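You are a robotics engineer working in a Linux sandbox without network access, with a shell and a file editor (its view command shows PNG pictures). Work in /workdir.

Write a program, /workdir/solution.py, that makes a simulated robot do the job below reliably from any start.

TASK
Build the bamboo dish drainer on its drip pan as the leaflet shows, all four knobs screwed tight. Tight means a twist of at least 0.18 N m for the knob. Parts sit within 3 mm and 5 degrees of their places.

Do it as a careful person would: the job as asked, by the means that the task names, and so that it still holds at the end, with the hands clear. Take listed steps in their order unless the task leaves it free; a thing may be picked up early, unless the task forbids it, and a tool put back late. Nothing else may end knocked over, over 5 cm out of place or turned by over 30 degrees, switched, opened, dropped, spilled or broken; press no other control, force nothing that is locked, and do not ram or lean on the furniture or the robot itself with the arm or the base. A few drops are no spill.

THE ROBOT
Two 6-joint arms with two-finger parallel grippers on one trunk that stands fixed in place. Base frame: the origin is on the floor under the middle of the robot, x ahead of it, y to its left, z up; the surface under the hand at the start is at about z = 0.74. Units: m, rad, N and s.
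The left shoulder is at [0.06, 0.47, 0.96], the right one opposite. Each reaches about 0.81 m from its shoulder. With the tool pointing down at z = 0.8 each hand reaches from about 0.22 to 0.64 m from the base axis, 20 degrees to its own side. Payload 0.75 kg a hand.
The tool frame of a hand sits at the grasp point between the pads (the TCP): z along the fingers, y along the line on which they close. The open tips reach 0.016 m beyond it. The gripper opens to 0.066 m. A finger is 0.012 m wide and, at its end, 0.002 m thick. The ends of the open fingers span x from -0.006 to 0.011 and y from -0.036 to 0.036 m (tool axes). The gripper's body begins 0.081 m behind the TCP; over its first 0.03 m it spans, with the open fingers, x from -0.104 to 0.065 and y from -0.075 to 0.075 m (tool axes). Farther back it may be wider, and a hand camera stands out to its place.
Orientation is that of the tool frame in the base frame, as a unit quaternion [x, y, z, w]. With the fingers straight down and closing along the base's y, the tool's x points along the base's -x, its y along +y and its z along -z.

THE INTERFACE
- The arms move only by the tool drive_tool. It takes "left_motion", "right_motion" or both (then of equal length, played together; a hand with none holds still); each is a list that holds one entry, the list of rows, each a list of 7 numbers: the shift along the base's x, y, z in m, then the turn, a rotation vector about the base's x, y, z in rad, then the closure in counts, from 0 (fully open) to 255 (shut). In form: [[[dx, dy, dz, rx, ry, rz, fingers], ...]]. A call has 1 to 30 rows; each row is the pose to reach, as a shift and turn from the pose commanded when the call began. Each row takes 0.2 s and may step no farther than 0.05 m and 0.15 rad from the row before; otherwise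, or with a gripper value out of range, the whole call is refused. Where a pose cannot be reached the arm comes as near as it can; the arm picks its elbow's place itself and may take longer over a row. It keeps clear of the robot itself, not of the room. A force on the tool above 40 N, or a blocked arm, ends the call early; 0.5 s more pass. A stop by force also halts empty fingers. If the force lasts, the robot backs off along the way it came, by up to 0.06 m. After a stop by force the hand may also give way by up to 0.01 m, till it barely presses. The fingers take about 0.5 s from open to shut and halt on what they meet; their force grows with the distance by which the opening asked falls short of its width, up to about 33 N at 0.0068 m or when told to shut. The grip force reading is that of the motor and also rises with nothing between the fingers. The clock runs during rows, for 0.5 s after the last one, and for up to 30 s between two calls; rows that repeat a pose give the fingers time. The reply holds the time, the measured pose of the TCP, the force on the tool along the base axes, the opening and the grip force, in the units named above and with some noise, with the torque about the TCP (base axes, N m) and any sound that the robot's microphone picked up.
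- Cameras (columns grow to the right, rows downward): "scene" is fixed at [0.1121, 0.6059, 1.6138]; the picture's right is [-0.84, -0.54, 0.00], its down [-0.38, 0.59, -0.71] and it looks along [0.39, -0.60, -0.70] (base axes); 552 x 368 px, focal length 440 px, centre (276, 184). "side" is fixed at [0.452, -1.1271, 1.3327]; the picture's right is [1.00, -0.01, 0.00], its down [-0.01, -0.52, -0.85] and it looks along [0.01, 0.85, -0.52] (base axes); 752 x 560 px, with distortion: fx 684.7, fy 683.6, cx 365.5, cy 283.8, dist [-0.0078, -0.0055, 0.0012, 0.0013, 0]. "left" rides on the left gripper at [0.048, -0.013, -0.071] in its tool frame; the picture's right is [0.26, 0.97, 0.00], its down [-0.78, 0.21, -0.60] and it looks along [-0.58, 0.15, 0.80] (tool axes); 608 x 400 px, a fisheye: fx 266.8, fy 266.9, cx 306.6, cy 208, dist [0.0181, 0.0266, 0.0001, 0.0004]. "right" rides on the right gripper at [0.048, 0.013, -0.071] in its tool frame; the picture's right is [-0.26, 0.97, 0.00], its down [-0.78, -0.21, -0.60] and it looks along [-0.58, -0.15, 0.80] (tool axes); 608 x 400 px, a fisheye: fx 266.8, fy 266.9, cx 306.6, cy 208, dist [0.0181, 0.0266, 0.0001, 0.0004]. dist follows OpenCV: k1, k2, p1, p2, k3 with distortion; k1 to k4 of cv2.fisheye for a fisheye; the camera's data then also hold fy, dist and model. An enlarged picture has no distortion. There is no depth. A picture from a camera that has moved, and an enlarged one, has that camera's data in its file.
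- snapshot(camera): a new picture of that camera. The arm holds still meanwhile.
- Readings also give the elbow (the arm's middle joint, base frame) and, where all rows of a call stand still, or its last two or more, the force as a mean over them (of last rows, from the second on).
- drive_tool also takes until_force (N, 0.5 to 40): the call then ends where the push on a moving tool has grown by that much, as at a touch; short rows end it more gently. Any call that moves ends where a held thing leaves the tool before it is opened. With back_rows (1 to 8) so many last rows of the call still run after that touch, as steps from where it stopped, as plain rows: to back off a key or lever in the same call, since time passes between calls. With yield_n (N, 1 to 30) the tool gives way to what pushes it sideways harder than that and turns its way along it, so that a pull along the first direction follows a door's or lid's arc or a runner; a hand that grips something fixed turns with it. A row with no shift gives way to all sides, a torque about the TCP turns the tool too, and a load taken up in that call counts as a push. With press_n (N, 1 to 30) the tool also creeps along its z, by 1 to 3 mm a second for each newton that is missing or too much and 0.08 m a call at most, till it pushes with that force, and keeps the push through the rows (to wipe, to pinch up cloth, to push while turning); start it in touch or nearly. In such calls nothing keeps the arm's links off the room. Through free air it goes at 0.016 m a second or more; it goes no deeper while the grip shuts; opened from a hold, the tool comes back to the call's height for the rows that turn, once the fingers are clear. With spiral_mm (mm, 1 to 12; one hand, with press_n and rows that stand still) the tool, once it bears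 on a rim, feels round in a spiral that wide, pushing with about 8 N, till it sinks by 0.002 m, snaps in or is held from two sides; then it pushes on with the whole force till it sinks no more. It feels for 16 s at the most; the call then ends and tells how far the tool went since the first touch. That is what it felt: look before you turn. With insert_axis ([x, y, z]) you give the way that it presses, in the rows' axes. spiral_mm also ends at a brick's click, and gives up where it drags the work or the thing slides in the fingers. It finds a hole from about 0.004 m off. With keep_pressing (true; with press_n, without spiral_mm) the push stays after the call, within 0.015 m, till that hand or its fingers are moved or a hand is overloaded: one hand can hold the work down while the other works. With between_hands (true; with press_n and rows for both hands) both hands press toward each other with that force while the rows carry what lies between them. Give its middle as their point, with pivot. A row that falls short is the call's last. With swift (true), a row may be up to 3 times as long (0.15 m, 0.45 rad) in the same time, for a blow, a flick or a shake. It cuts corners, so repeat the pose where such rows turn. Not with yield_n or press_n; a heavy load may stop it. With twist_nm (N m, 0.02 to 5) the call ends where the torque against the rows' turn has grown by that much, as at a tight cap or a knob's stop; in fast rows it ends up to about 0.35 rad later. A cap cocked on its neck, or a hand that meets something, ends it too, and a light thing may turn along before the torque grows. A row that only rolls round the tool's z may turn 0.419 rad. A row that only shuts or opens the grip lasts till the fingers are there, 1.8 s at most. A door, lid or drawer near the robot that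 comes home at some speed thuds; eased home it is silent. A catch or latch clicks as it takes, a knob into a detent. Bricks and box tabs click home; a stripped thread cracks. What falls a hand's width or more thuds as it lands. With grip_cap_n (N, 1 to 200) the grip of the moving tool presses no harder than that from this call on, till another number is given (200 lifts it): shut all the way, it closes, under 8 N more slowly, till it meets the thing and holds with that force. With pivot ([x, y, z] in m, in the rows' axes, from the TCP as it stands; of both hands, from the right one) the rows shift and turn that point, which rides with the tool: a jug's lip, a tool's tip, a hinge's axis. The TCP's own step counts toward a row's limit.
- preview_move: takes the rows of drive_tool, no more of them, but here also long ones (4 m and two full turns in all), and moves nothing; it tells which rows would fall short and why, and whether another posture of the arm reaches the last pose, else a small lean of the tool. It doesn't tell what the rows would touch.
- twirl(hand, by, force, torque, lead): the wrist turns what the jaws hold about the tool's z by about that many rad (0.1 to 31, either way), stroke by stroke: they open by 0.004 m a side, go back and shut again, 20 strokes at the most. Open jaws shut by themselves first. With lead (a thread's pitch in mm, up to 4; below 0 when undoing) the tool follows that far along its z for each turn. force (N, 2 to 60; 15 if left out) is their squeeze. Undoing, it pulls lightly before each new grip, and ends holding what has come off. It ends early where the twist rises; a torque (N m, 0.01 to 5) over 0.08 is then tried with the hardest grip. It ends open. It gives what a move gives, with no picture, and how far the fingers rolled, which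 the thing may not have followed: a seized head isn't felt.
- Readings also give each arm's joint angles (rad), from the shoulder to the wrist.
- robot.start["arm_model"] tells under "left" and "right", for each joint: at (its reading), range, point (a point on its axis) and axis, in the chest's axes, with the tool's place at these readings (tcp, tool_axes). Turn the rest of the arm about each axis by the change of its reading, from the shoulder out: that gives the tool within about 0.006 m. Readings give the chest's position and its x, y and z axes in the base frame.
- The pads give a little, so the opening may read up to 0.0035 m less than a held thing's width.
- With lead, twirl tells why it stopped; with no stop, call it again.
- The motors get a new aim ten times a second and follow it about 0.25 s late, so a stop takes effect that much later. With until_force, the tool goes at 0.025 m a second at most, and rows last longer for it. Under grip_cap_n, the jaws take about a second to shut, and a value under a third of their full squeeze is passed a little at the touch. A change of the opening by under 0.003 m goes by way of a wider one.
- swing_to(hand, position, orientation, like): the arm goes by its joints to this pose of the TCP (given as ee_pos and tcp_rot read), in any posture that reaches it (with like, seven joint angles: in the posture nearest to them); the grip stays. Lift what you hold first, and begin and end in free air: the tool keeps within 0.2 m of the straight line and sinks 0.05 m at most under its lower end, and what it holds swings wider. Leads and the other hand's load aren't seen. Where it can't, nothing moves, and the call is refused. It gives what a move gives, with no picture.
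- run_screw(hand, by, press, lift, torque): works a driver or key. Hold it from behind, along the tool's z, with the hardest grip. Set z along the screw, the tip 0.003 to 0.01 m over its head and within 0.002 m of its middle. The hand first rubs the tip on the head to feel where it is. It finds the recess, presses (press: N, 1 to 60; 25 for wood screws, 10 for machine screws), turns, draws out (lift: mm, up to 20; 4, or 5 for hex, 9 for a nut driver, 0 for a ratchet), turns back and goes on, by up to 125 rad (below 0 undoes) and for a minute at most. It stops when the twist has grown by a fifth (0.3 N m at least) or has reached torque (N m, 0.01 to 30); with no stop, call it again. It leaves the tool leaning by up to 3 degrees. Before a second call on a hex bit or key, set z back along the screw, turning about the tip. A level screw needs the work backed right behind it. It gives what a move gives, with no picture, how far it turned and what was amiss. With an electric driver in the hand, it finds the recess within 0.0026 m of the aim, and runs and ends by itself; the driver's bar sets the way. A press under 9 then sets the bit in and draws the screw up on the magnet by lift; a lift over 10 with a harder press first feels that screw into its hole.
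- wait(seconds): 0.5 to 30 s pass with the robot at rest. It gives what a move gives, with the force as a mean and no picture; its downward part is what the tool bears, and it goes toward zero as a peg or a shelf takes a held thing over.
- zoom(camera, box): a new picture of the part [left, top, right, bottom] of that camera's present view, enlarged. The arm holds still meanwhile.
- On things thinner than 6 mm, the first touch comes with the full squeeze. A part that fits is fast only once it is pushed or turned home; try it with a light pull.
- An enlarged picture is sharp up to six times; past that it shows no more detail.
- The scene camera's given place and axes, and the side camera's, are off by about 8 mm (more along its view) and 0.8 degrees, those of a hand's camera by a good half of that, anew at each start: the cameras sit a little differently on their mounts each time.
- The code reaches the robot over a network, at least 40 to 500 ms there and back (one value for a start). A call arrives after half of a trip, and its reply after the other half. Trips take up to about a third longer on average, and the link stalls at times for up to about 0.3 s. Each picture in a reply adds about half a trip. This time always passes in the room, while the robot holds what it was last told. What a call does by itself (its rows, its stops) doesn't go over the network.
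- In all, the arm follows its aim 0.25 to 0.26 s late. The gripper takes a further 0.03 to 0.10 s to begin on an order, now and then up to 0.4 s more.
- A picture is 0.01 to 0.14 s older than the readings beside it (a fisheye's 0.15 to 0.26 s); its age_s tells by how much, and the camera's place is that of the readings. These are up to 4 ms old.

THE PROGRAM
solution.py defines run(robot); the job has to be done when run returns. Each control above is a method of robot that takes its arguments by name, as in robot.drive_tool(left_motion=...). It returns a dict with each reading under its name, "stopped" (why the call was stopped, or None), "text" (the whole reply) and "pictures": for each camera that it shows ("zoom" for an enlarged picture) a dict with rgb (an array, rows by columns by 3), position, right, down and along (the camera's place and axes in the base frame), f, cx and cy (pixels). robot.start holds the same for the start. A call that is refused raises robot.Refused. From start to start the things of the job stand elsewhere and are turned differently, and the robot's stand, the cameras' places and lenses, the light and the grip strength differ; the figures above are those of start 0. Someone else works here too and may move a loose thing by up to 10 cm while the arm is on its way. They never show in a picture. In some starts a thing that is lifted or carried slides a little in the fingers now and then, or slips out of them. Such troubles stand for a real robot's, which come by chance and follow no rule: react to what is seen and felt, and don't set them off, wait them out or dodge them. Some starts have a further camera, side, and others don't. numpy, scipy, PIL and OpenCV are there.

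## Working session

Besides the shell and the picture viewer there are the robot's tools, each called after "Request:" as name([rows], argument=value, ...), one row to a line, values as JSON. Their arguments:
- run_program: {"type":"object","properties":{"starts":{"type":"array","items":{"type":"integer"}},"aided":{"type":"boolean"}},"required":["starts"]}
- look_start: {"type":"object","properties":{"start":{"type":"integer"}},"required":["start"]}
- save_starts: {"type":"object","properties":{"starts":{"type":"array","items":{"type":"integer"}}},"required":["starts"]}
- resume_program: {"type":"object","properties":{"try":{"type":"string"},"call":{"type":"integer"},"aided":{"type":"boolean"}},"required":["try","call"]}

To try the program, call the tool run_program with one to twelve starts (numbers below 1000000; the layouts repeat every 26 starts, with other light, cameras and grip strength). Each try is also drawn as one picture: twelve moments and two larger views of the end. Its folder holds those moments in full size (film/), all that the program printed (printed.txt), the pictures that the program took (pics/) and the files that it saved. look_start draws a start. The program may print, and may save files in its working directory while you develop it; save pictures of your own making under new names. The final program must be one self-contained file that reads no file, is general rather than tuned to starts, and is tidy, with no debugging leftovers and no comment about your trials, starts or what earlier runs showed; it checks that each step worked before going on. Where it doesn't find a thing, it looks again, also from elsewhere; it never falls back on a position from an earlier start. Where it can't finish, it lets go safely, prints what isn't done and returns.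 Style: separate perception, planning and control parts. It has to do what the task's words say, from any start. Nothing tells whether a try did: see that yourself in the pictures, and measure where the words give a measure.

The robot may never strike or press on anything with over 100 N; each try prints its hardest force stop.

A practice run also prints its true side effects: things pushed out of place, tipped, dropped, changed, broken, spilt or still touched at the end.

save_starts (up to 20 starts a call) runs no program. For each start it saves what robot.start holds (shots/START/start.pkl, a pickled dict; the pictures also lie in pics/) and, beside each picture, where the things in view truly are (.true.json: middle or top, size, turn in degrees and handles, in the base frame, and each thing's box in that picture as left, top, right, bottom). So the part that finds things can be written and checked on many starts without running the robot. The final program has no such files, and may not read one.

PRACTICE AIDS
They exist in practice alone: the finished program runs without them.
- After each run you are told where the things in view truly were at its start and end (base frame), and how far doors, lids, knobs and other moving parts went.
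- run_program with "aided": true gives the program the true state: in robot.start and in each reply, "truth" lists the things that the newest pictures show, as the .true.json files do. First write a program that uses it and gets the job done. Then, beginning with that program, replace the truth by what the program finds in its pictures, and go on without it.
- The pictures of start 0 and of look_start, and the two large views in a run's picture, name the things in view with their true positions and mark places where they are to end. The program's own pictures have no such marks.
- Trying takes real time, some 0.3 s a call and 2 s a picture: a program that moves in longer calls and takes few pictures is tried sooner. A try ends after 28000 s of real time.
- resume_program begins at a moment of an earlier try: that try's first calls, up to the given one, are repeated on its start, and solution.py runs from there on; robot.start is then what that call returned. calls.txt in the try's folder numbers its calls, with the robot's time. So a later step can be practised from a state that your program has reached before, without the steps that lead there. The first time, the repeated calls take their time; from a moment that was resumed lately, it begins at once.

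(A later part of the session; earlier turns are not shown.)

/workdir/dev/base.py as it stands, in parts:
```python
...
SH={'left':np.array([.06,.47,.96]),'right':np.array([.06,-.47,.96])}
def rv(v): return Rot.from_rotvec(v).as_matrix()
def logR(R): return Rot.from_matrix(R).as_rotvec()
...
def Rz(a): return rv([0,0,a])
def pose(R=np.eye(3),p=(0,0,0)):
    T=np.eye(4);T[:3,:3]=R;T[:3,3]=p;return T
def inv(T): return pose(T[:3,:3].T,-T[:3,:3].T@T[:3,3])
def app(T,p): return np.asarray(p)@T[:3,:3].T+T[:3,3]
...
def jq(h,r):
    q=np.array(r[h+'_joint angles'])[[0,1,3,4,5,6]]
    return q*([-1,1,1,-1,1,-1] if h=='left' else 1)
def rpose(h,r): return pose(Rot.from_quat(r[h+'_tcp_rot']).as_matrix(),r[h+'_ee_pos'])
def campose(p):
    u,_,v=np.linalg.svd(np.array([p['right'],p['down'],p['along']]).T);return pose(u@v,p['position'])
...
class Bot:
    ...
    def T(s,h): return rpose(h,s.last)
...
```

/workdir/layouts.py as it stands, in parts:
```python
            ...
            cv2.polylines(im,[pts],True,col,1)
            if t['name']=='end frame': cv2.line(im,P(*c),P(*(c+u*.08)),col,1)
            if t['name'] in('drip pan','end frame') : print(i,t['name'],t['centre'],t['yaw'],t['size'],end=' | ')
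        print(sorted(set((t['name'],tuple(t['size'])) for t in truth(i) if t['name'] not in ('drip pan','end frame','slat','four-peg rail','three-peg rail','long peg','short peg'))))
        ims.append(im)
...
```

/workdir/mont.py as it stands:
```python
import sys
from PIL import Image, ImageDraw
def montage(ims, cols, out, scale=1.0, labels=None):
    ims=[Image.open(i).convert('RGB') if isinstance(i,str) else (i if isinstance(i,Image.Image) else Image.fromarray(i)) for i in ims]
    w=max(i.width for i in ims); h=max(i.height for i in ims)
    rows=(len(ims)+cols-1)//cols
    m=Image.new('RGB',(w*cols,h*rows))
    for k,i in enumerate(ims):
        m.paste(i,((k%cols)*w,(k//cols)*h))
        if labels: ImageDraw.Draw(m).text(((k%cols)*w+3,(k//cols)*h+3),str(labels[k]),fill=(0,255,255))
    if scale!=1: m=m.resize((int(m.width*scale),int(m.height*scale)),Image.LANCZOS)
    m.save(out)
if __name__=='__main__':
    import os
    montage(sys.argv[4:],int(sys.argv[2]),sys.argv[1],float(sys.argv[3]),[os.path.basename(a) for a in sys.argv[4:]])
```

View /workdir/pics/m1.png

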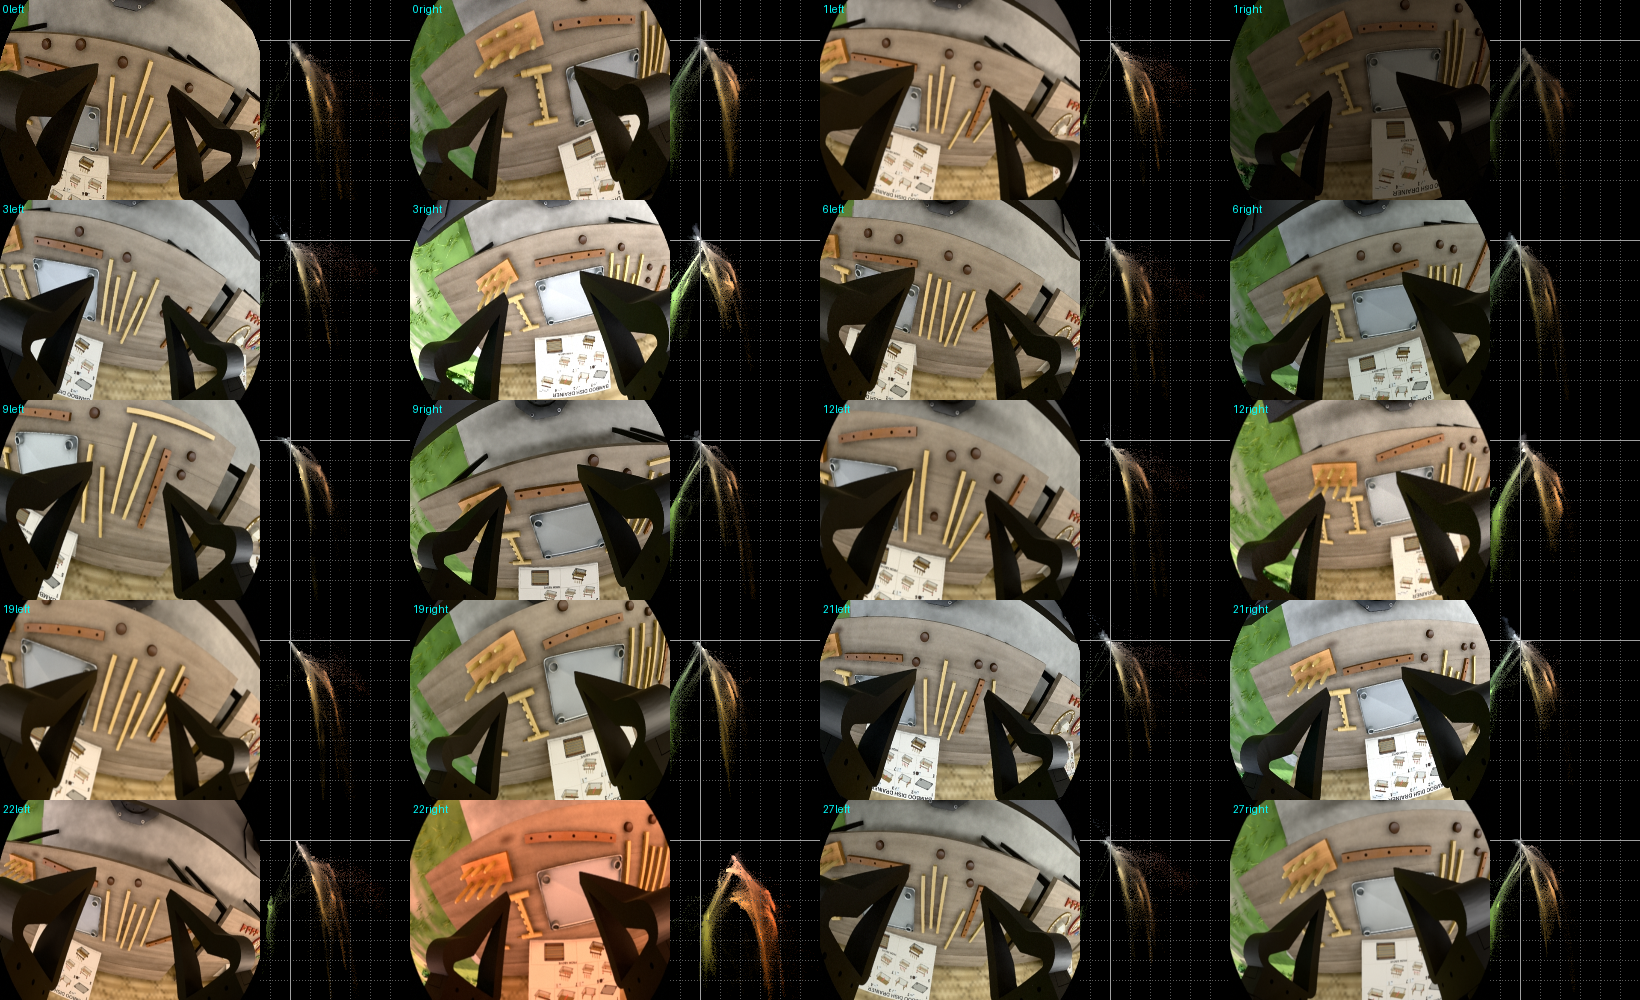

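```bash
cd /workdir; cat > dev/vis.py <<'EOF'
from base import *
from scipy.spatial import ConvexHull
from scipy.ndimage import gaussian_filter1d
TABLE=.74
MATS=['table','bamboo','rail','knob','block','steel','hole','finger']
MU=np.array([[0,0,0],[.3,.05,.5],[-.1,.27,.25],[-.6,.25,.15],[.2,.22,.4],[.2,-.17,-.2],[-1.2,.3,.4],[-1.6,0,0]])
class Solid:
    def __init__(s,V,mat):
        s.V=V=np.array(V,float);s.mat=MATS.index(mat);h=ConvexHull(V);eq=h.equations;E=[];N=[]
        for i,(tri,nb) in enumerate(zip(h.simplices,h.neighbors)):
            for k,j in enumerate(nb):
                if j>i and eq[i,:3]@eq[j,:3]<1-1e-7: E.append(np.delete(tri,k));N.append([eq[i],eq[j]])
        s.E=np.array(E);s.N=np.array(N);s.planes=eq[np.unique(eq.round(6),axis=0,return_index=True)[1]]
def box(x,y,z): return [(a,b,c) for a in x for b in y for c in z]
def lathe(x,y,prof,n=32):
    a=np.arange(n)*2*np.pi/n;k=2/(1+np.cos(np.pi/n))
    return [(x+k*r*np.cos(t),y+k*r*np.sin(t),z) for r,z in prof for t in a]
def rrect(levels):
    V=[]
    for hx,hy,r,z in levels:
        for k,(sx,sy) in enumerate(((1,1),(-1,1),(-1,-1),(1,-1))):
            for t in (k+np.linspace(0,1,5))*np.pi/2: V.append((sx*(hx-r)+r*np.cos(t),sy*(hy-r)+r*np.sin(t),z))
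    return V
D=dict(span=.085,post=.088,stud=.003,bar0=.032,bar1=.044,tooth=.051,bary=.006,pitch=.028,notch=.0065,
       sock=.118,rim=.012,panr=.014,panin=.002,pantop=.0005,hole=.118,holer=.0035,pegr=.004,p3=.072,p4=.048,knobr=.014,knobh=.016,knobt=.019,knobq=.012,
       bx=.088,by=.041,bz=.022,tip=.003,cone=.014,postr=.01,slatw=.006,railw=.011,pr=.0065,sl=.133,rl=.133)
def verts(name,D):
    d=type('d',(),D);S=[]
    if name=='end frame':
        for s in(-1,1):
            S+=[(lathe(s*d.span,0,[(d.postr,0),(d.postr,d.post)]),'bamboo'),(lathe(s*d.span,0,[(d.stud,d.post),(d.stud,.113)],16),'bamboo')]
        S.append((box((-.076,.076),(-d.bary,d.bary),(d.bar0,d.bar1)),'bamboo'))
        for k in range(-3,3):
            a=max(k*d.pitch+d.notch,-.076);b=min((k+1)*d.pitch-d.notch,.076)
            S.append((box((a,b),(-d.bary,d.bary),(d.bar1,d.tooth-.0015))+box((a+.0015,b-.0015),(-d.bary,d.bary),(d.tooth,)),'bamboo'))
    elif name=='slat': S=[(box((-d.sl,d.sl),(-d.slatw,d.slatw),(0,.016)),'bamboo')]
    elif 'rail' in name:
        S=[(box((-d.rl,d.rl),(-d.railw,d.railw),(0,.014)),'rail')]
        xs=np.array([-1,0,1])*d.p3 if 'three' in name else np.array([-1.5,-.5,.5,1.5])*d.p4
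        S+=[(lathe(x,0,[(r,.0139),(r,.01402)],20),'hole') for x,r in [(x,d.pegr) for x in xs]+[(d.hole,d.holer),(-d.hole,d.holer)]]
    elif name=='drip pan':
        S=[(rrect([(.14-d.panin,.11-d.panin,d.panr-d.panin,0),(.14-d.pantop,.11-d.pantop,d.panr,d.rim)]),'steel')]
        for x in(-d.sock,d.sock):
            for y in(-d.span,d.span): S.append((lathe(x,y,[(.015,.003),(.015,.0245),(.0135,.026)]),'steel'))
    elif name=='knob': S=[(lathe(0,0,[(d.knobr,0),(d.knobr,d.knobh),(d.knobq,d.knobt)]),'knob')]
    elif 'peg' in name:
        L=.113 if 'long' in name else .078
        S=[(lathe(0,0,[(d.pr,.012),(d.pr,L-d.cone),(d.tip,L)],24),'bamboo')]
    elif name=='block': S=[(box((-d.bx,d.bx),(-d.by,d.by),(0,d.bz)),'block')]
    return S
class Part:
    def __init__(s,name,T): s.name=name;s.T=T;s.build()
    def build(s): s.solids=[Solid(*v) for v in verts(s.name,D)]
class View:
    def __init__(s,p):
        s.rgb=p['rgb'];s.f=p['f'];s.c=np.array([p['cx'],p['cy']])-.5;s.T=campose(p);s.T0=s.T.copy()
        s.im=cv2.GaussianBlur(s.rgb.astype(np.float32),(0,0),.7);L=np.log(s.im+4)
        s.F=np.dstack([L[...,:2].mean(2),L[...,0]-L[...,1],L[...,1]-L[...,2]])
    def proj(s,P,T=None):
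        X=app(inv(s.T if T is None else T),P);return s.f*X[...,:2]/np.maximum(X[...,2:],1e-3)+s.c,X[...,2]
    def rays(s,u): return np.c_[(u-s.c)/s.f,np.ones(len(u))]@s.T[:3,:3].T
    def onplane(s,u,z): d=s.rays(u);return s.T[:3,3]+d*((z-s.T[2,3])/d[:,2:])
    def norm(s):
        g=np.mgrid[4:600:8,4:600:8].reshape(2,-1).T;P=s.onplane(g,TABLE);F=s.F[g[:,1],g[:,0]]
        ok=(s.rays(g)[:,2]<0)&(P[:,0]>.35)&(P[:,0]<.85)&(abs(P[:,1]+.1)<.65)&(F[:,0]>np.percentile(F[:,0],90)-1.1);F=F[ok]
        d=(((F[:,None]-F[None,::5])/[.3,.025,.03])**2).sum(2);k=np.exp(-d/2).sum(1).argmax()
        s.ref=np.median(F[(((F-F[k])/[.3,.025,.03])**2).sum(1)<4],0);s.F=s.F-s.ref
def cast(parts,o,d):
    best=np.full(len(d),np.inf);mat=np.zeros(len(d),int)
    for p in parts:
        Ti=inv(p.T);ol=app(Ti,o);dl=d@Ti[:3,:3].T
        for s in p.solids:
            with np.errstate(all='ignore'):
                a=(s.V.min(0)-ol)/dl;b=(s.V.max(0)-ol)/dl
                k=np.flatnonzero(np.minimum(a,b).max(1)<=np.maximum(a,b).min(1))
                if not len(k): continue
                den=dl[k]@s.planes[:,:3].T;t=-(s.planes[:,:3]@ol+s.planes[:,3])/den
            t0=np.where(den<0,t,-np.inf).max(1);t1=np.where(den>0,t,np.inf).min(1)
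            hit=(t0<t1)&(t0>0)&(t0<best[k]);best[k[hit]]=t0[hit];mat[k[hit]]=s.mat
    return best,mat
def contour(v,parts,step=5):
    out=[];o=v.T[:3,3];H,W=v.rgb.shape[:2]
    for pi,p in enumerate(parts):
        e=app(inv(p.T),o)
        for si,s in enumerate(p.solids):
            side=s.N[...,:3]@e+s.N[...,3];E=s.E[side[:,0]*side[:,1]<0]
            if not len(E): continue
            Vw=app(p.T,s.V);A=Vw[E[:,0]];B=Vw[E[:,1]];a=A-o;b=B-o
            ang=np.linalg.norm(a/np.linalg.norm(a,axis=1)[:,None]-b/np.linalg.norm(b,axis=1)[:,None],axis=1)*v.f/step
            cum=np.r_[0,np.cumsum(ang)];x=np.arange(.5,cum[-1]);k=np.searchsorted(cum,x)-1;t=(x-cum[k])/ang[k]
            P=A[k]+(B-A)[k]*t[:,None];u,z=v.proj(P)
            m=np.cross(a,b);m*=-np.sign(m@(Vw.mean(0)-o))[:,None];n=(m@v.T[:3,:3])[k,:2];n/=np.linalg.norm(n,axis=1)[:,None]
            ok=(z>.02)&(u>3).all(1)&(u<[W-4,H-4]).all(1)
            out.append(np.c_[P,u,n,z,np.full((len(k),3),[pi,si,s.mat]),E[k],t][ok])
    C=np.vstack(out);u=C[:,3:5];n=C[:,5:7]
    ti,mi=cast(parts,o,v.rays(u-1.5*n));to,mo=cast(parts,o,v.rays(u+2.5*n))
    ok=(mi==C[:,10])&(ti>C[:,7]-.012)&(mo!=mi)&(to>C[:,7]-.006)
    return np.c_[C,mo][ok]
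def samp(im,U): return cv2.remap(im,U[...,0].astype(np.float32),U[...,1].astype(np.float32),cv2.INTER_LINEAR,borderMode=cv2.BORDER_REPLICATE)
def measure(v,C,K):
    u=C[:,3:5];n=C[:,5:7];t=n[:,::-1]*[1,-1];s=np.arange(-K-4,K+5.)
    U=u[:,None]+s[None,:,None]*n[:,None]
    F=sum(samp(v.F,U+k*t[:,None]) for k in(-1.5,0,1.5))/3;I=sum(samp(v.im,U+k*t[:,None]) for k in(-1.5,0,1.5))/3
    mi=MU[C[:,10].astype(int)][:,None];mo=MU[C[:,14].astype(int)][:,None]
    fin=(F[:,1:-7]+F[:,2:-6])/2;fout=(F[:,6:-2]+F[:,7:-1])/2
    w=np.array([.6,.08,.18]);d=(mi-mo)/w;dn=np.linalg.norm(d,axis=2)
    step=(((fin-fout)/w)*d).sum(2)/dn**2
    G=np.linalg.norm(I[:,2:]-I[:,:-2],axis=2);g=G[:,3:-3];gl=G[:,2:-4];gr=G[:,4:-2]
    like=np.exp(-.5*(((fin-mi)/[.9,.2,.6])**2).sum(2))
    sc=np.clip(step,0,.8)*like*((g>=gl)&(g>gr))*np.exp(-.5*(s[4:-4]/K)**2)*(fout[...,0]>-1.25)*((fin[...,0]>-1.25)|(mi[...,0]<-.5))*(g/(g.max(1)[:,None]+1e-6))**.5
    k=sc.argmax(1);r=np.arange(len(k));off=s[4:-4][k]+.5*(gl-gr)[r,k]/np.minimum((gl-2*g+gr)[r,k],-1e-6)
    return off,sc[r,k]>.2
def grad(v,C):
    """d(pixel offset along normal)/d(world point)"""
    n=C[:,5:7];x=(C[:,3:5]-v.c)/v.f
    return (np.c_[n,-(n*x).sum(1)]*v.f/C[:,7:8])@v.T[:3,:3].T
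def draw(v,C,off=None,ok=None,sc=1):
    im=cv2.resize(v.rgb,None,fx=sc,fy=sc)
    for i,c in enumerate(C):
        col=(0,255,255) if off is None else ((0,255,0) if ok[i] and abs(off[i])<1.5 else (255,0,0))
        cv2.circle(im,tuple(np.round(((c[3:5]+.5)*sc-.5)*16).astype(int)),12,col,-1,cv2.LINE_AA,4)
    return im
def truth_parts(tr):
    P=[]
    for t in tr:
        R=Rz(np.radians(t['yaw']));c=np.array(t['centre'])
        if t['name']=='end frame': R=R@np.array([[0,0,1],[1,0,0],[0,1,0]]);p=c-R[:,2]*.0565
        else: p=np.r_[c[:2],t['foot_top_z'][0]]
        P.append(Part(t['name'],pose(R,p)))
    lp=[p for p in P if p.name=='long peg']
    if lp:
        c=np.mean([p.T[:3,3] for p in lp],0)-lp[0].T[:3,1]*.021;c[2]=TABLE;P.append(Part('block',pose(lp[0].T[:3,:3],c)))
    return P
EOF
cat > dev/ba1.py <<'EOF'
import sys;sys.path[:0]=['/workdir/dev','/workdir']
from vis import *
from mont import montage
def load(run):
    log=pickle.load(open(run+'/log.pkl','rb'));parts=truth_parts(log[0][2]['truth']);V=[]
    for n,k,r in log:
        if 'time' in r: last=r
        if n=='zoom' and k['camera'] in SH:
            v=View(r['pictures']['zoom']);v.h=k['camera'];v.q=jq(v.h,last);v.tcp=rpose(v.h,last);v.r={k:x for k,x in last.items() if k.startswith(v.h)}
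            try: v.norm();V.append(v)
            except Exception as e: print('skip',e)
    return parts,V
def coarse(v,parts):
    C=contour(v,parts,4);P=C[:,:3];g=grad(v,C);g/=(g*g).sum(1)[:,None]
    d=(MU[C[:,10].astype(int)]-MU[C[:,14].astype(int)])/np.array([1e3,.08,.18])**2;d/=np.linalg.norm(d,axis=1)[:,None]
    F=np.clip(v.F,-.4,.5)*(v.F[...,:1]>-1.1);c=v.tcp[:3,3];best=np.zeros(3)
    for sig,st,n in((3,1.1,6),(1.5,.5,2)):
        Fb=cv2.GaussianBlur(F,(0,0),sig);G=best+np.radians(st)*np.mgrid[-n:n+1,-n:n+1,-n:n+1].reshape(3,-1).T;S=[]
        Q=np.stack([P-g*sig*1.2,P+g*sig*1.2])
        for w,R in zip(G,rv(G)):
            x=samp(Fb,v.proj(Q,pose(R,c-R@c)@v.T0)[0]);S.append(((x[0]-x[1])*d).sum())
        best=G[np.argmax(S)]
    R=rv(best);v.T=pose(R,c-R@c)@v.T0
def fit(v,parts,Ks=(12,12,8,8,5,5,3,3)):
    c=v.tcp[:3,3]
    for K in Ks:
        C=contour(v,parts);off,ok=measure(v,C,K);g=grad(v,C);J=-np.c_[g,np.cross(C[:,:3]-c,g)];x=np.zeros(6)
        for it in range(6):
            w=ok/(1+((off-J@x)/(K/4))**2)**2;x=np.linalg.solve(J.T@(J*w[:,None])+np.diag([2e5]*3+[1e3]*3),J.T@(w*off))
        R=rv(x[3:]);v.T=pose(R,c+x[:3]-R@c)@v.T
    v.good=(ok&(abs(off)<1.5)).sum();v.tot=ok.sum();return C,off,ok
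if __name__=='__main__':
    run=sys.argv[1];parts,V=load(run);ims=[]
    for i,v in enumerate(V):
        try: coarse(v,parts);r=fit(v,parts)
        except Exception as e: print(i,e);v.good=0;v.tot=1;continue
        E=v.T@inv(v.T0);c=v.tcp[:3,3]
        if i%3==0: print(i,v.h,v.good,v.tot,(1000*(app(E,c)-c)).round(1),np.degrees(logR(E[:3,:3])).round(1))
        ims.append(draw(v,*r))
    pickle.dump([(v.T,v.good,v.tot) for v in V],open(run+'/fit.pkl','wb'))
    montage(ims[::10],3,'pics/m1.png',.9)
EOF
time python3 dev/ba1.py runs/005_start0
```

```text
0 right 302 405 [ 3.8  0.5 11. ] [ 3.5  2.2 -2.6]
3 right 179 199 [-2.6  2.5  3.9] [ 3.8  0.6 -2.6]
6 right 313 412 [-3.4  3.   1.1] [ 3.5  1.5 -2.5]
9 right 300 340 [-2.1 -0.3  7.2] [ 3.5  0.8 -2.7]
12 right 175 214 [0.8 1.8 5.5] [ 3.5  0.5 -2.7]
15 right 219 227 [ 0.9 -3.5  6.8] [ 4.1  2.  -2.4]
18 right 204 289 [-1.9 -3.7  5. ] [ 3.9  2.1 -2.7]
21 right 240 313 [-2.1  1.6  5.4] [ 3.7  0.1 -3.1]
24 right 130 155 [ 1.7 -3.4 -0.7] [ 4.9  2.7 -3.2]
27 right 166 176 [-0.7  1.4 -1.7] [ 3.7  1.2 -1.9]
30 left 127 145 [3.4 0.9 1.6] [-1.1  0.7 -1.5]
33 left 342 427 [-4.6 -2.   3.7] [-0.4  0.2 -1.6]
36 left 364 402 [-2.4 -4.1  2.1] [-1.   1.1 -1.3]
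39 left 341 429 [-2.1 -2.6  5.2] [-1.   0.1 -1.4]
42 left 192 221 [ 3.2 -1.4  1.8] [-0.8  0.9 -1.4]
45 left 224 265 [ 0.9 -3.6  2.7] [-0.8  0.5 -1.2]
48 left 299 373 [-3.2 -3.3  1.8] [-0.8  1.3 -1.1]
51 left 249 274 [ 0.1 -1.8  1.1] [-0.5  0.2 -1.4]
54 left 33 35 [1.2 5.2 2.6] [-0.   1.5 -0.9]
57 left 123 125 [ 4.9 -9.3  4.6] [ 3.9  2.  -1. ]
real	0m32.987s
user	0m32.028s
sys	0m1.034s
```

View /workdir/pics/m1.png

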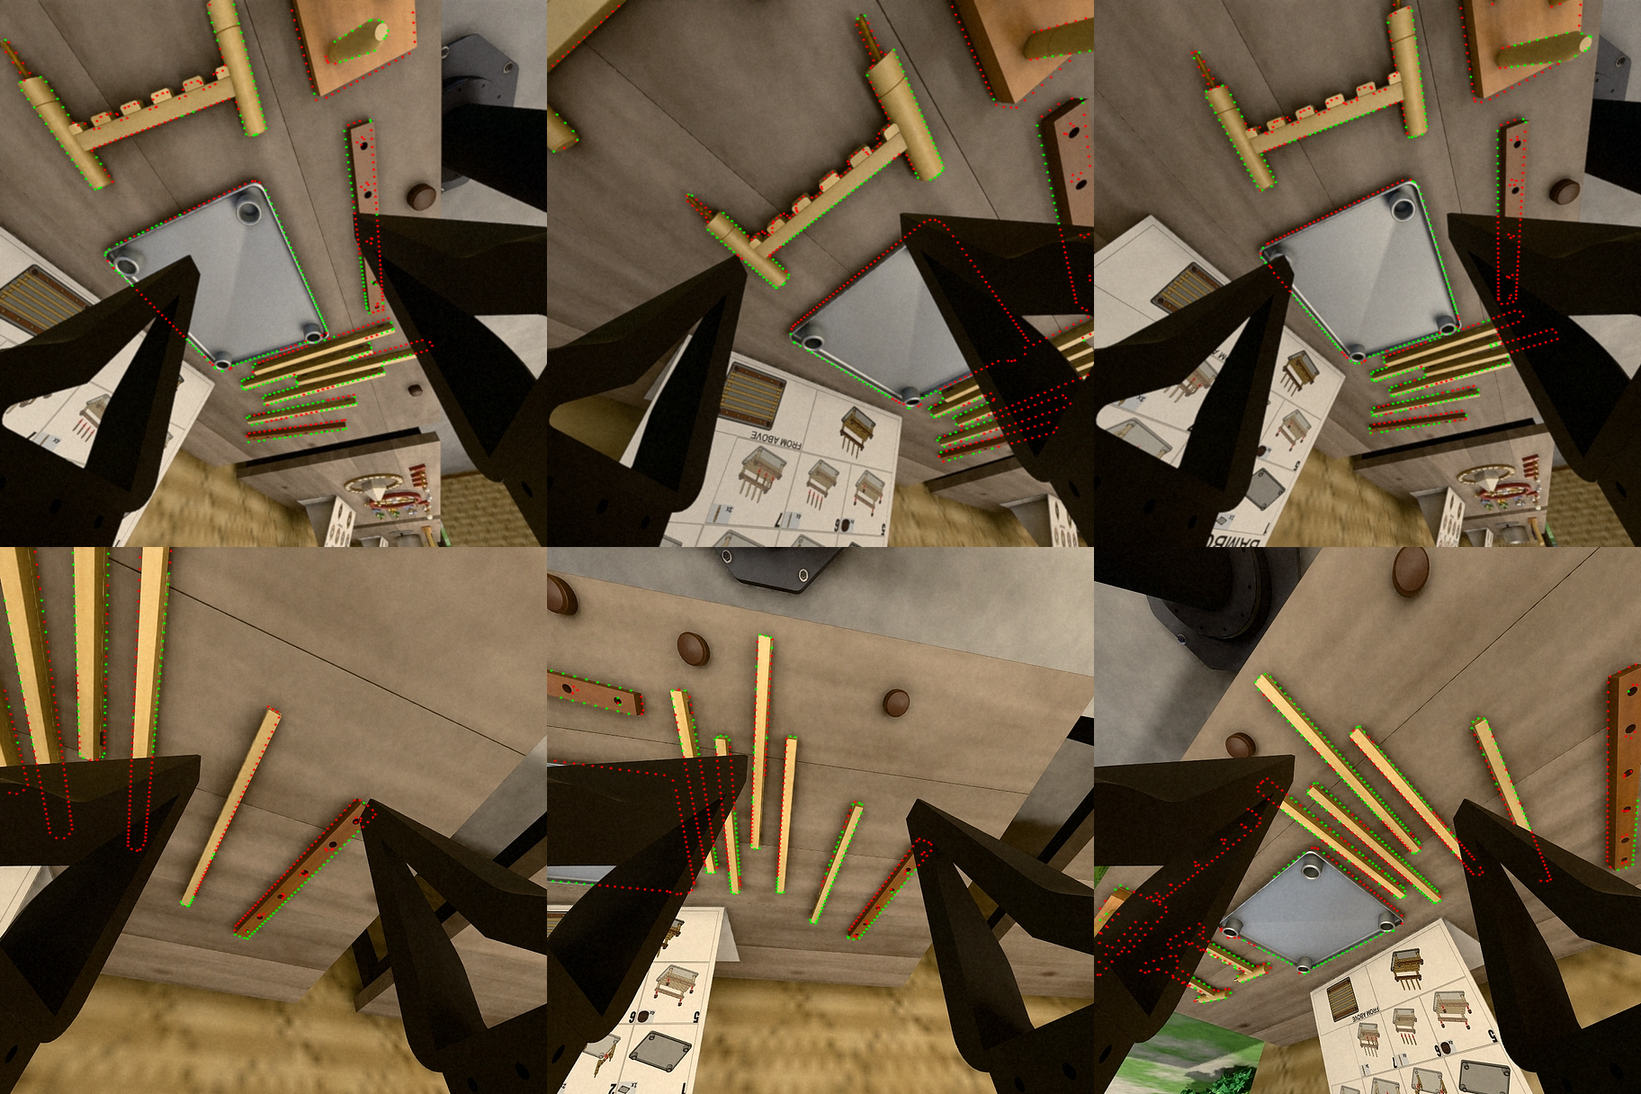

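```bash
cd /workdir; cat > dev/t1.py <<'EOF'
import sys;sys.path[:0]=['/workdir/dev','/workdir']
from ba1 import *
ims=[]
for run,i,(x,y) in(('runs/005_start0',40,(110,90)),('runs/005_start0',0,(200,150)),('runs/005_start3',0,(330,130))):
    parts,V=load(run);v=V[i];s=np.s_[y:y+130,x:x+130]
    up=lambda a:cv2.resize(np.clip(a,0,255).astype(np.uint8),None,fx=3,fy=3,interpolation=cv2.INTER_NEAREST)
    g=lambda a:up(np.dstack([a]*3))
    ims+=[up(v.rgb[s]),g(128+v.F[s][...,0]*120),g(100+v.F[s][...,1]*400),g(70+v.F[s][...,2]*200)]
    if i==40: print(v.rgb[200,222:250].T, v.rgb[150,135:165].T)
montage(ims,4,'pics/m1.png')
EOF
python3 dev/t1.py
```

```text
[[122 119 119 117 102  95  95 104  74 159 255 247 243 239 241 243 243 250 245 255 218 115 132  90  82  88  93  95]
 [ 97  96  96  92  80  76  74  82  49 124 217 202 199 192 195 197 197 200 197 209 173  77 101  65  58  64  73  73]
 [ 71  67  67  69  58  52  50  58  15  70 144 121 117 111 112 115 116 119 114 128 101  16  53  27  32  41  47  47]] [[151 151 150 153 147 149 151 143 144 147 142 143 143 141 143 143 144 149 145 143 139 146 150 147 150 149 154 156 154 152]
 [126 127 127 129 124 126 129 123 124 125 121 121 118 117 119 121 123 126 122 121 117 122 126 122 126 125 128 132 130 127]
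 [ 97  97  98 101  96  95  98  95  94  96  93  93  91  91  91  93  93  96  95  92  91  94  95  96 102  99 102 104 102  98]]
```

View /workdir/pics/m1.png

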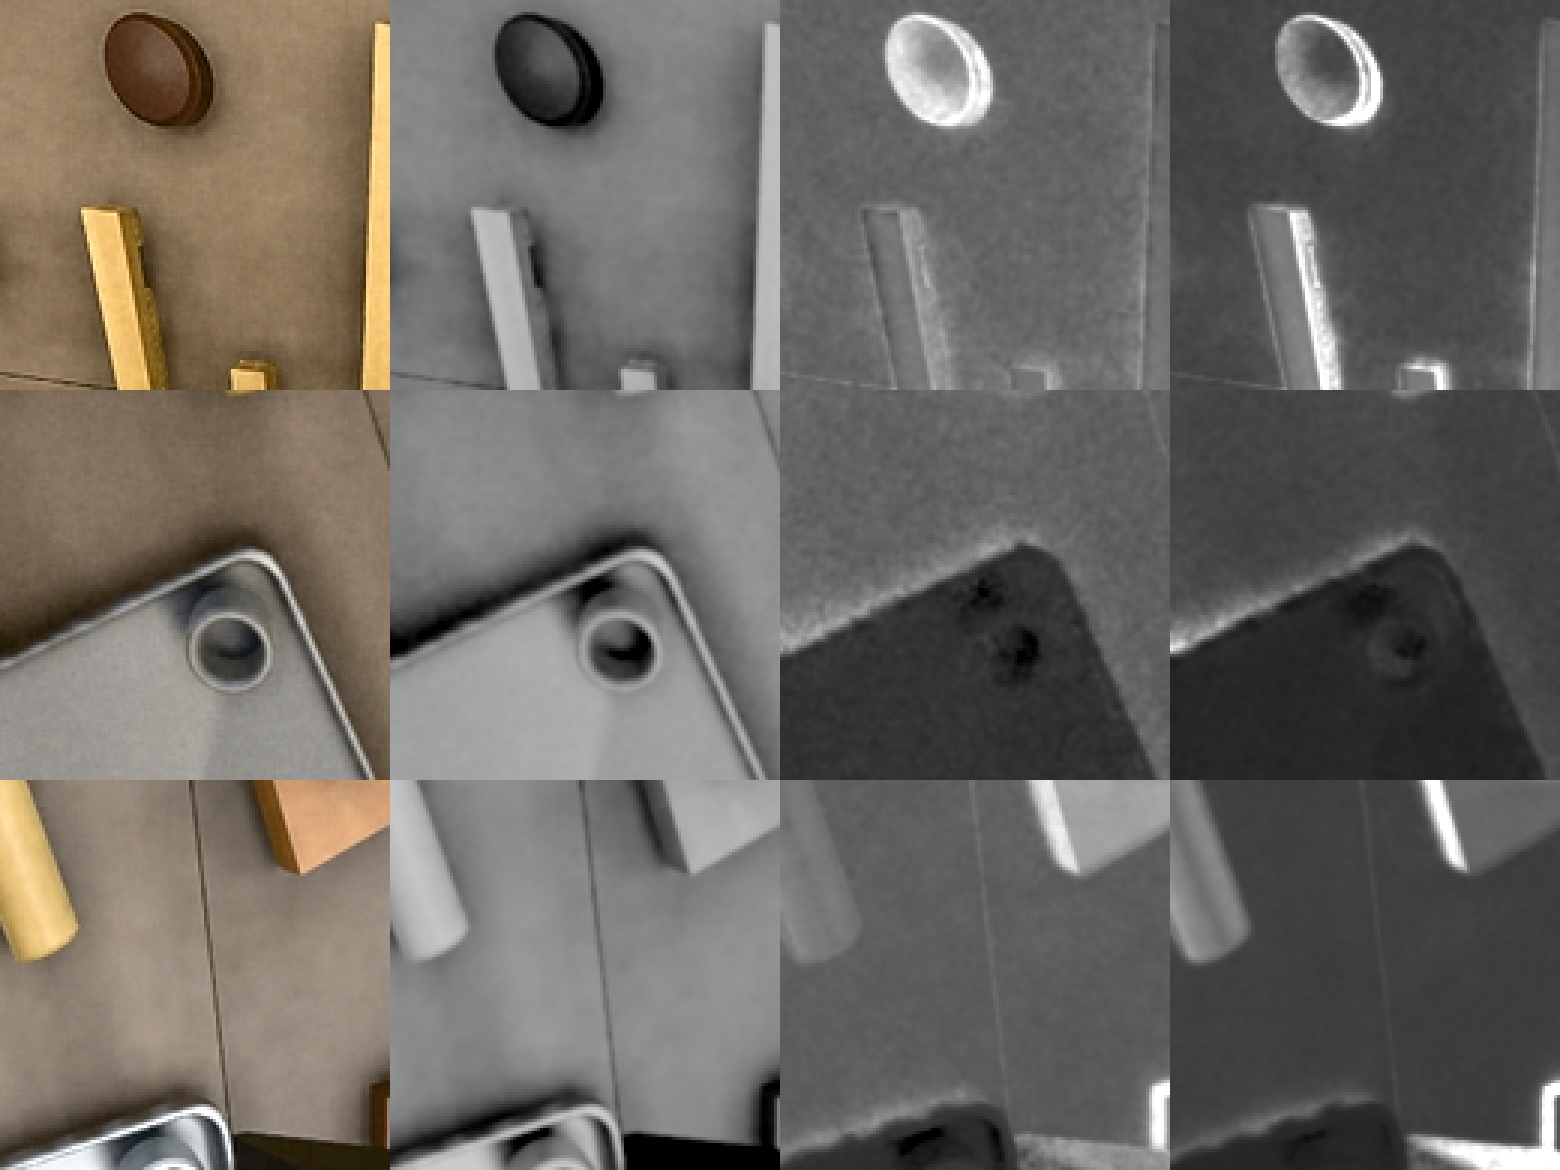

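```bash
cd /workdir; cat > dev/t2.py <<'EOF'
import sys;sys.path[:0]=['/workdir/dev','/workdir']
from ba1 import *
ims=[]
def unfish(p):
    g=np.mgrid[0:608,0:608].astype(np.float32);x=(g[1]-303.5)/250;y=(g[0]-303.5)/250;r=np.hypot(x,y)+1e-9;t=np.arctan(r);k=p['dist'];d=t*(1+k[0]*t**2+k[1]*t**4)
    return dict(p,rgb=cv2.remap(p['rgb'],(p['f']*d*x/r+p['cx']).astype(np.float32),(p['f']*d*y/r+p['cy']).astype(np.float32),1),f=250,cx=304,cy=304)
lab=[]
for i in [0,1,3,6,9,12,19,21,22,27]:
    s=pickle.load(open(f'shots/{i}/start.pkl','rb'))
    for c in('left','right'):
        v=View(unfish(s['pictures'][c]));v.norm()
        m=(((v.F/[.3,.025,.03])**2).sum(2)<4);t=np.median(v.im[m],0);im=v.im*[130,112,94]/t
        a=(im[...,0]-im[...,1]).ravel();b=(im[...,1]-im[...,2]).ravel()
        kw=dict(bins=(200,150),range=((-20,113.33),(-20,80)))
        H=np.histogram2d(b,a,**kw)[0]
        col=np.stack([np.histogram2d(b,a,weights=im[...,k].ravel(),**kw)[0] for k in range(3)],-1)/(H[...,None]+1e-6)
        w=np.clip(np.log1p(H)/3.5,0,1)[...,None];o=np.clip(col*1.2*w,0,255).astype(np.uint8).copy()
        o[::30,::3]=90;o[::3,::30]=90;o[30]=160;o[:,30]=160
        ims.append(np.hstack([cv2.resize(np.clip(im,0,255).astype(np.uint8)[50:520],(260,200)),o]));lab.append(f'{i}{c}')
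montage(ims,4,'pics/m1.png',1,lab)
EOF
python3 dev/t2.py
```

```text
(no output)
```

View /workdir/pics/m1.png

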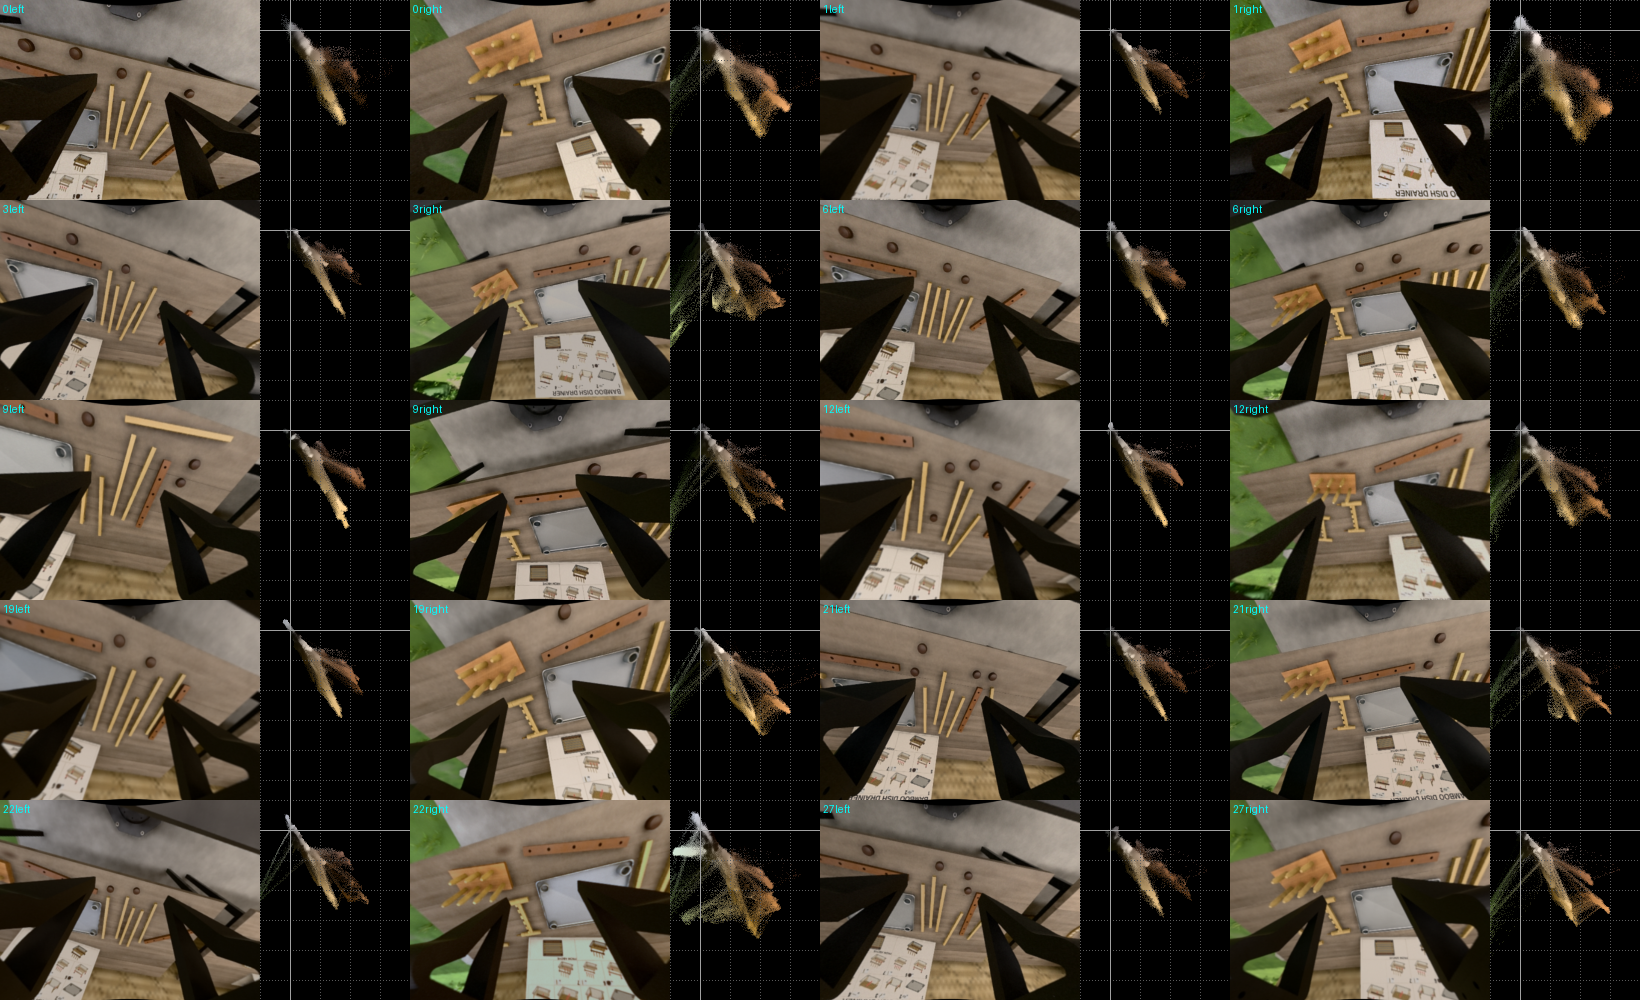

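```bash
cd /workdir; python3 - <<'EOF'
s=open('dev/vis.py').read()
s=s.replace("MU=np.array([[0,0,0],[.3,.05,.5],[-.1,.27,.25],[-.6,.25,.15],[.2,.22,.4],[.2,-.17,-.2],[-1.2,.3,.4],[-1.6,0,0]])",
"MU=np.array([[110,18,18],[140,32,56],[100,46,31],[55,24,16],[140,55,50],[120,1,1],[35,20,14],[20,3,5]],float)")
s=s.replace("s.F=s.F-s.ref\n","""m=(((s.F-s.ref)/[.3,.025,.03])**2).sum(2)<4;im=s.im*([130,112,94]/np.median(s.im[m],0)).astype(np.float32)
        s.F=np.dstack([im[...,:2].mean(2),im[...,0]-im[...,1],im[...,1]-im[...,2]])\n""")
a=s.index('def measure');b=s.index('def grad')
s=s[:a]+'''def measure(v,C,K):
    u=C[:,3:5];n=C[:,5:7];t=n[:,::-1]*[1,-1];s=np.arange(-K-4,K+5.)
    U=u[:,None]+s[None,:,None]*n[:,None]
    F=sum(samp(v.F,U+k*t[:,None]) for k in(-1.5,0,1.5))/3
    mi=MU[C[:,10].astype(int)][:,None];mo=MU[C[:,14].astype(int)][:,None]
    w=np.array([40,7,8]);d=(mi-mo)/w**2;y=(F*d).sum(2)/((mi-mo)*d).sum(2)
    fin=(F[:,1:-7]+F[:,2:-6])/2;fout=(F[:,6:-2]+F[:,7:-1])/2
    step=(y[:,1:-7]+y[:,2:-6]-y[:,6:-2]-y[:,7:-1])/2
    G=y[:,:-2]-y[:,2:];g=G[:,3:-3];gl=G[:,2:-4];gr=G[:,4:-2]
    like=np.exp(-.5*(((fin-mi)/[90,22,25])**2).sum(2))
    dark=lambda f:(f[...,0]<40)&(f[...,1]<9)
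    sc=np.clip(step,0,.8)*like*((g>=gl)&(g>gr))*np.exp(-.5*(s[4:-4]/K)**2)*~dark(fout)*~dark(fin)
    k=sc.argmax(1);r=np.arange(len(k));off=s[4:-4][k]+.5*(gl-gr)[r,k]/np.minimum((gl-2*g+gr)[r,k],-1e-6)
    return off,sc[r,k]>.2
'''+s[b:]
s=s.replace("bar1=.044,tooth=.051","bar1=.046,tooth=.054").replace("p3=.072,p4=.048","p3=.068,p4=.05")
open('dev/vis.py','w').write(s)
s=open('dev/ba1.py').read()
s=s.replace("np.array([1e3,.08,.18])","np.array([1e3,7,8])").replace("F=np.clip(v.F,-.4,.5)*(v.F[...,:1]>-1.1)","F=((v.F-MU[0])*(v.F[...,:1]>45)).astype(np.float32)")
open('dev/ba1.py','w').write(s)
EOF
cat > dev/ba2.py <<'EOF'
from ba1 import *
run=sys.argv[1];parts,V=load(run)
if len(sys.argv)>2: V+=load(sys.argv[2])[1]
if os.path.exists('dev/dims.pkl'):
    D.update(pickle.load(open('dev/dims.pkl','rb')))
    for p in parts:p.build()
W=[]
for v in V:
    try: coarse(v,parts);fit(v,parts,(12,8,5,3))
    except Exception as e: continue
    if v.good>45: W.append(v)
V=W;keys=[k for k in D if k not in('span','sl','rl','sock')];nv,npart=len(V),len(parts);N=6*nv+6*npart+len(keys);P0=[p.T.copy() for p in parts]
for K in (10,8,5,4,3,3,2,2):
    dV={}
    for nm in set(p.name for p in parts):
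        v0=verts(nm,D);alt=[verts(nm,{**D,k:D[k]+1e-4}) for k in keys]
        dV[nm]=[np.stack([(np.array(a[i][0])-np.array(v0[i][0]))/1e-4 for a in alt],-1) for i in range(len(v0))]
    rows=[]
    for i,v in enumerate(V):
        C=contour(v,parts);off,ok=measure(v,C,int(K*max(1,v.f/500)));v.res=(C,off,ok);v.good=(ok&(abs(off)<1)).sum();v.tot=ok.sum();C=C[ok];off=off[ok];g=grad(v,C);J=np.zeros((len(C),6+N-6*nv))
        J[:,:6]=-np.c_[g,np.cross(C[:,:3]-v.tcp[:3,3],g)]
        for pi,si in set(map(tuple,C[:,8:10].astype(int))):
            m=(C[:,8]==pi)&(C[:,9]==si);p=parts[pi];J[m,6+6*pi:12+6*pi]=np.c_[g[m],np.cross(C[m,:3]-p.T[:3,3],g[m])]
            d=dV[p.name][si];t=C[m,13][:,None,None];dP=d[C[m,11].astype(int)]*(1-t)+d[C[m,12].astype(int)]*t
            J[m,6+6*npart:]=np.einsum('ni,nik->nk',g[m]@p.T[:3,:3],dP)
        rows.append((np.r_[6*i:6*i+6,6*nv:N],J/max(1,v.f/500),off/max(1,v.f/500)))
    pr=np.r_[np.tile([1e4]*3+[1e2]*3,nv),np.concatenate([[3e6,3e6,1e12,1e3 if 'peg' in p.name and 'rail' not in p.name else 1e10,1e3 if 'peg' in p.name and 'rail' not in p.name else 1e10,1e3] if p.name!='block' else [1e3,1e3,1e12,1e10,1e10,1] for p in parts]),np.full(len(keys),1e5)]
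    x0=np.zeros(N);x0[6*nv:6*nv+6*npart]=np.concatenate([np.r_[a[:3,3]-p.T[:3,3],0,0,0] for a,p in zip(P0,parts)]);x=np.zeros(N)
    for it in range(5):
        H=np.diag(pr);b=pr*x0
        for ix,J,off in rows:
            w=1/(1+((off-J@x[ix])/(K/2.5))**2)**2;H[np.ix_(ix,ix)]+=J.T@(J*w[:,None]);b[ix]+=J.T@(w*off)
        x=np.linalg.solve(H,b)
    for i,v in enumerate(V): c=v.tcp[:3,3];R=rv(x[6*i+3:6*i+6]);v.T=pose(R,c+x[6*i:6*i+3]-R@c)@v.T;v.H=H[6*i:6*i+6,6*i:6*i+6]
    for i,p in enumerate(parts): y=x[6*nv+6*i:][:6];p.T=pose(rv(y[3:])@p.T[:3,:3],p.T[:3,3]+y[:3])
    for k,y in zip(keys,x[-len(keys):]): D[k]+=y
    for p in parts:p.build()
    print(K,sum(v.good for v in V),sum(v.tot for v in V),np.median(np.abs(np.concatenate([r[2] for r in rows]))))
print({k:round(float(x)*1000,2) for k,x in D.items()})
pickle.dump(D,open('dev/dims.pkl','wb'))
pickle.dump([dict(h=v.h,q=v.q,T=v.T,T0=v.T0,tcp=v.tcp,H=v.H,good=v.good,tot=v.tot,r=v.r,f=v.f) for v in V],open(run+'/fit.pkl','wb'))
montage([draw(v,*v.res) for v in V[-7:-1]],3,'pics/m1.png',.9)
EOF
export OMP_NUM_THREADS=1; time python3 dev/ba2.py runs/005_start0 runs/007_start0
```

```text
10 19515 27302 0.42902352629526375
8 22908 27142 0.28425509990518644
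5 24223 26875 0.22539798646217082
4 24727 26729 0.17996372373783848
3 25011 26658 0.16753860212338179
3 24964 26623 0.15867093967281895
2 24971 26321 0.15725288768241488
2 24883 26242 0.14807741578658568
{'span': 85.0, 'post': 87.35, 'stud': 2.25, 'bar0': 31.5, 'bar1': 45.13, 'tooth': 52.38, 'bary': 5.77, 'pitch': 30.01, 'notch': 6.66, 'sock': 118.0, 'rim': 13.04, 'panr': 11.57, 'panin': 13.47, 'pantop': -0.3, 'hole': 115.16, 'holer': 3.37, 'pegr': 3.96, 'p3': 65.04, 'p4': 52.09, 'knobr': 14.0, 'knobh': 16.0, 'knobt': 19.0, 'knobq': 12.0, 'bx': 84.9, 'by': 39.99, 'bz': 20.2, 'tip': 3.01, 'cone': 12.3, 'postr': 9.79, 'slatw': 5.7, 'railw': 10.92, 'pr': 6.39, 'sl': 133.0, 'rl': 133.0}
real	0m44.690s
user	0m43.188s
sys	0m1.492s
```

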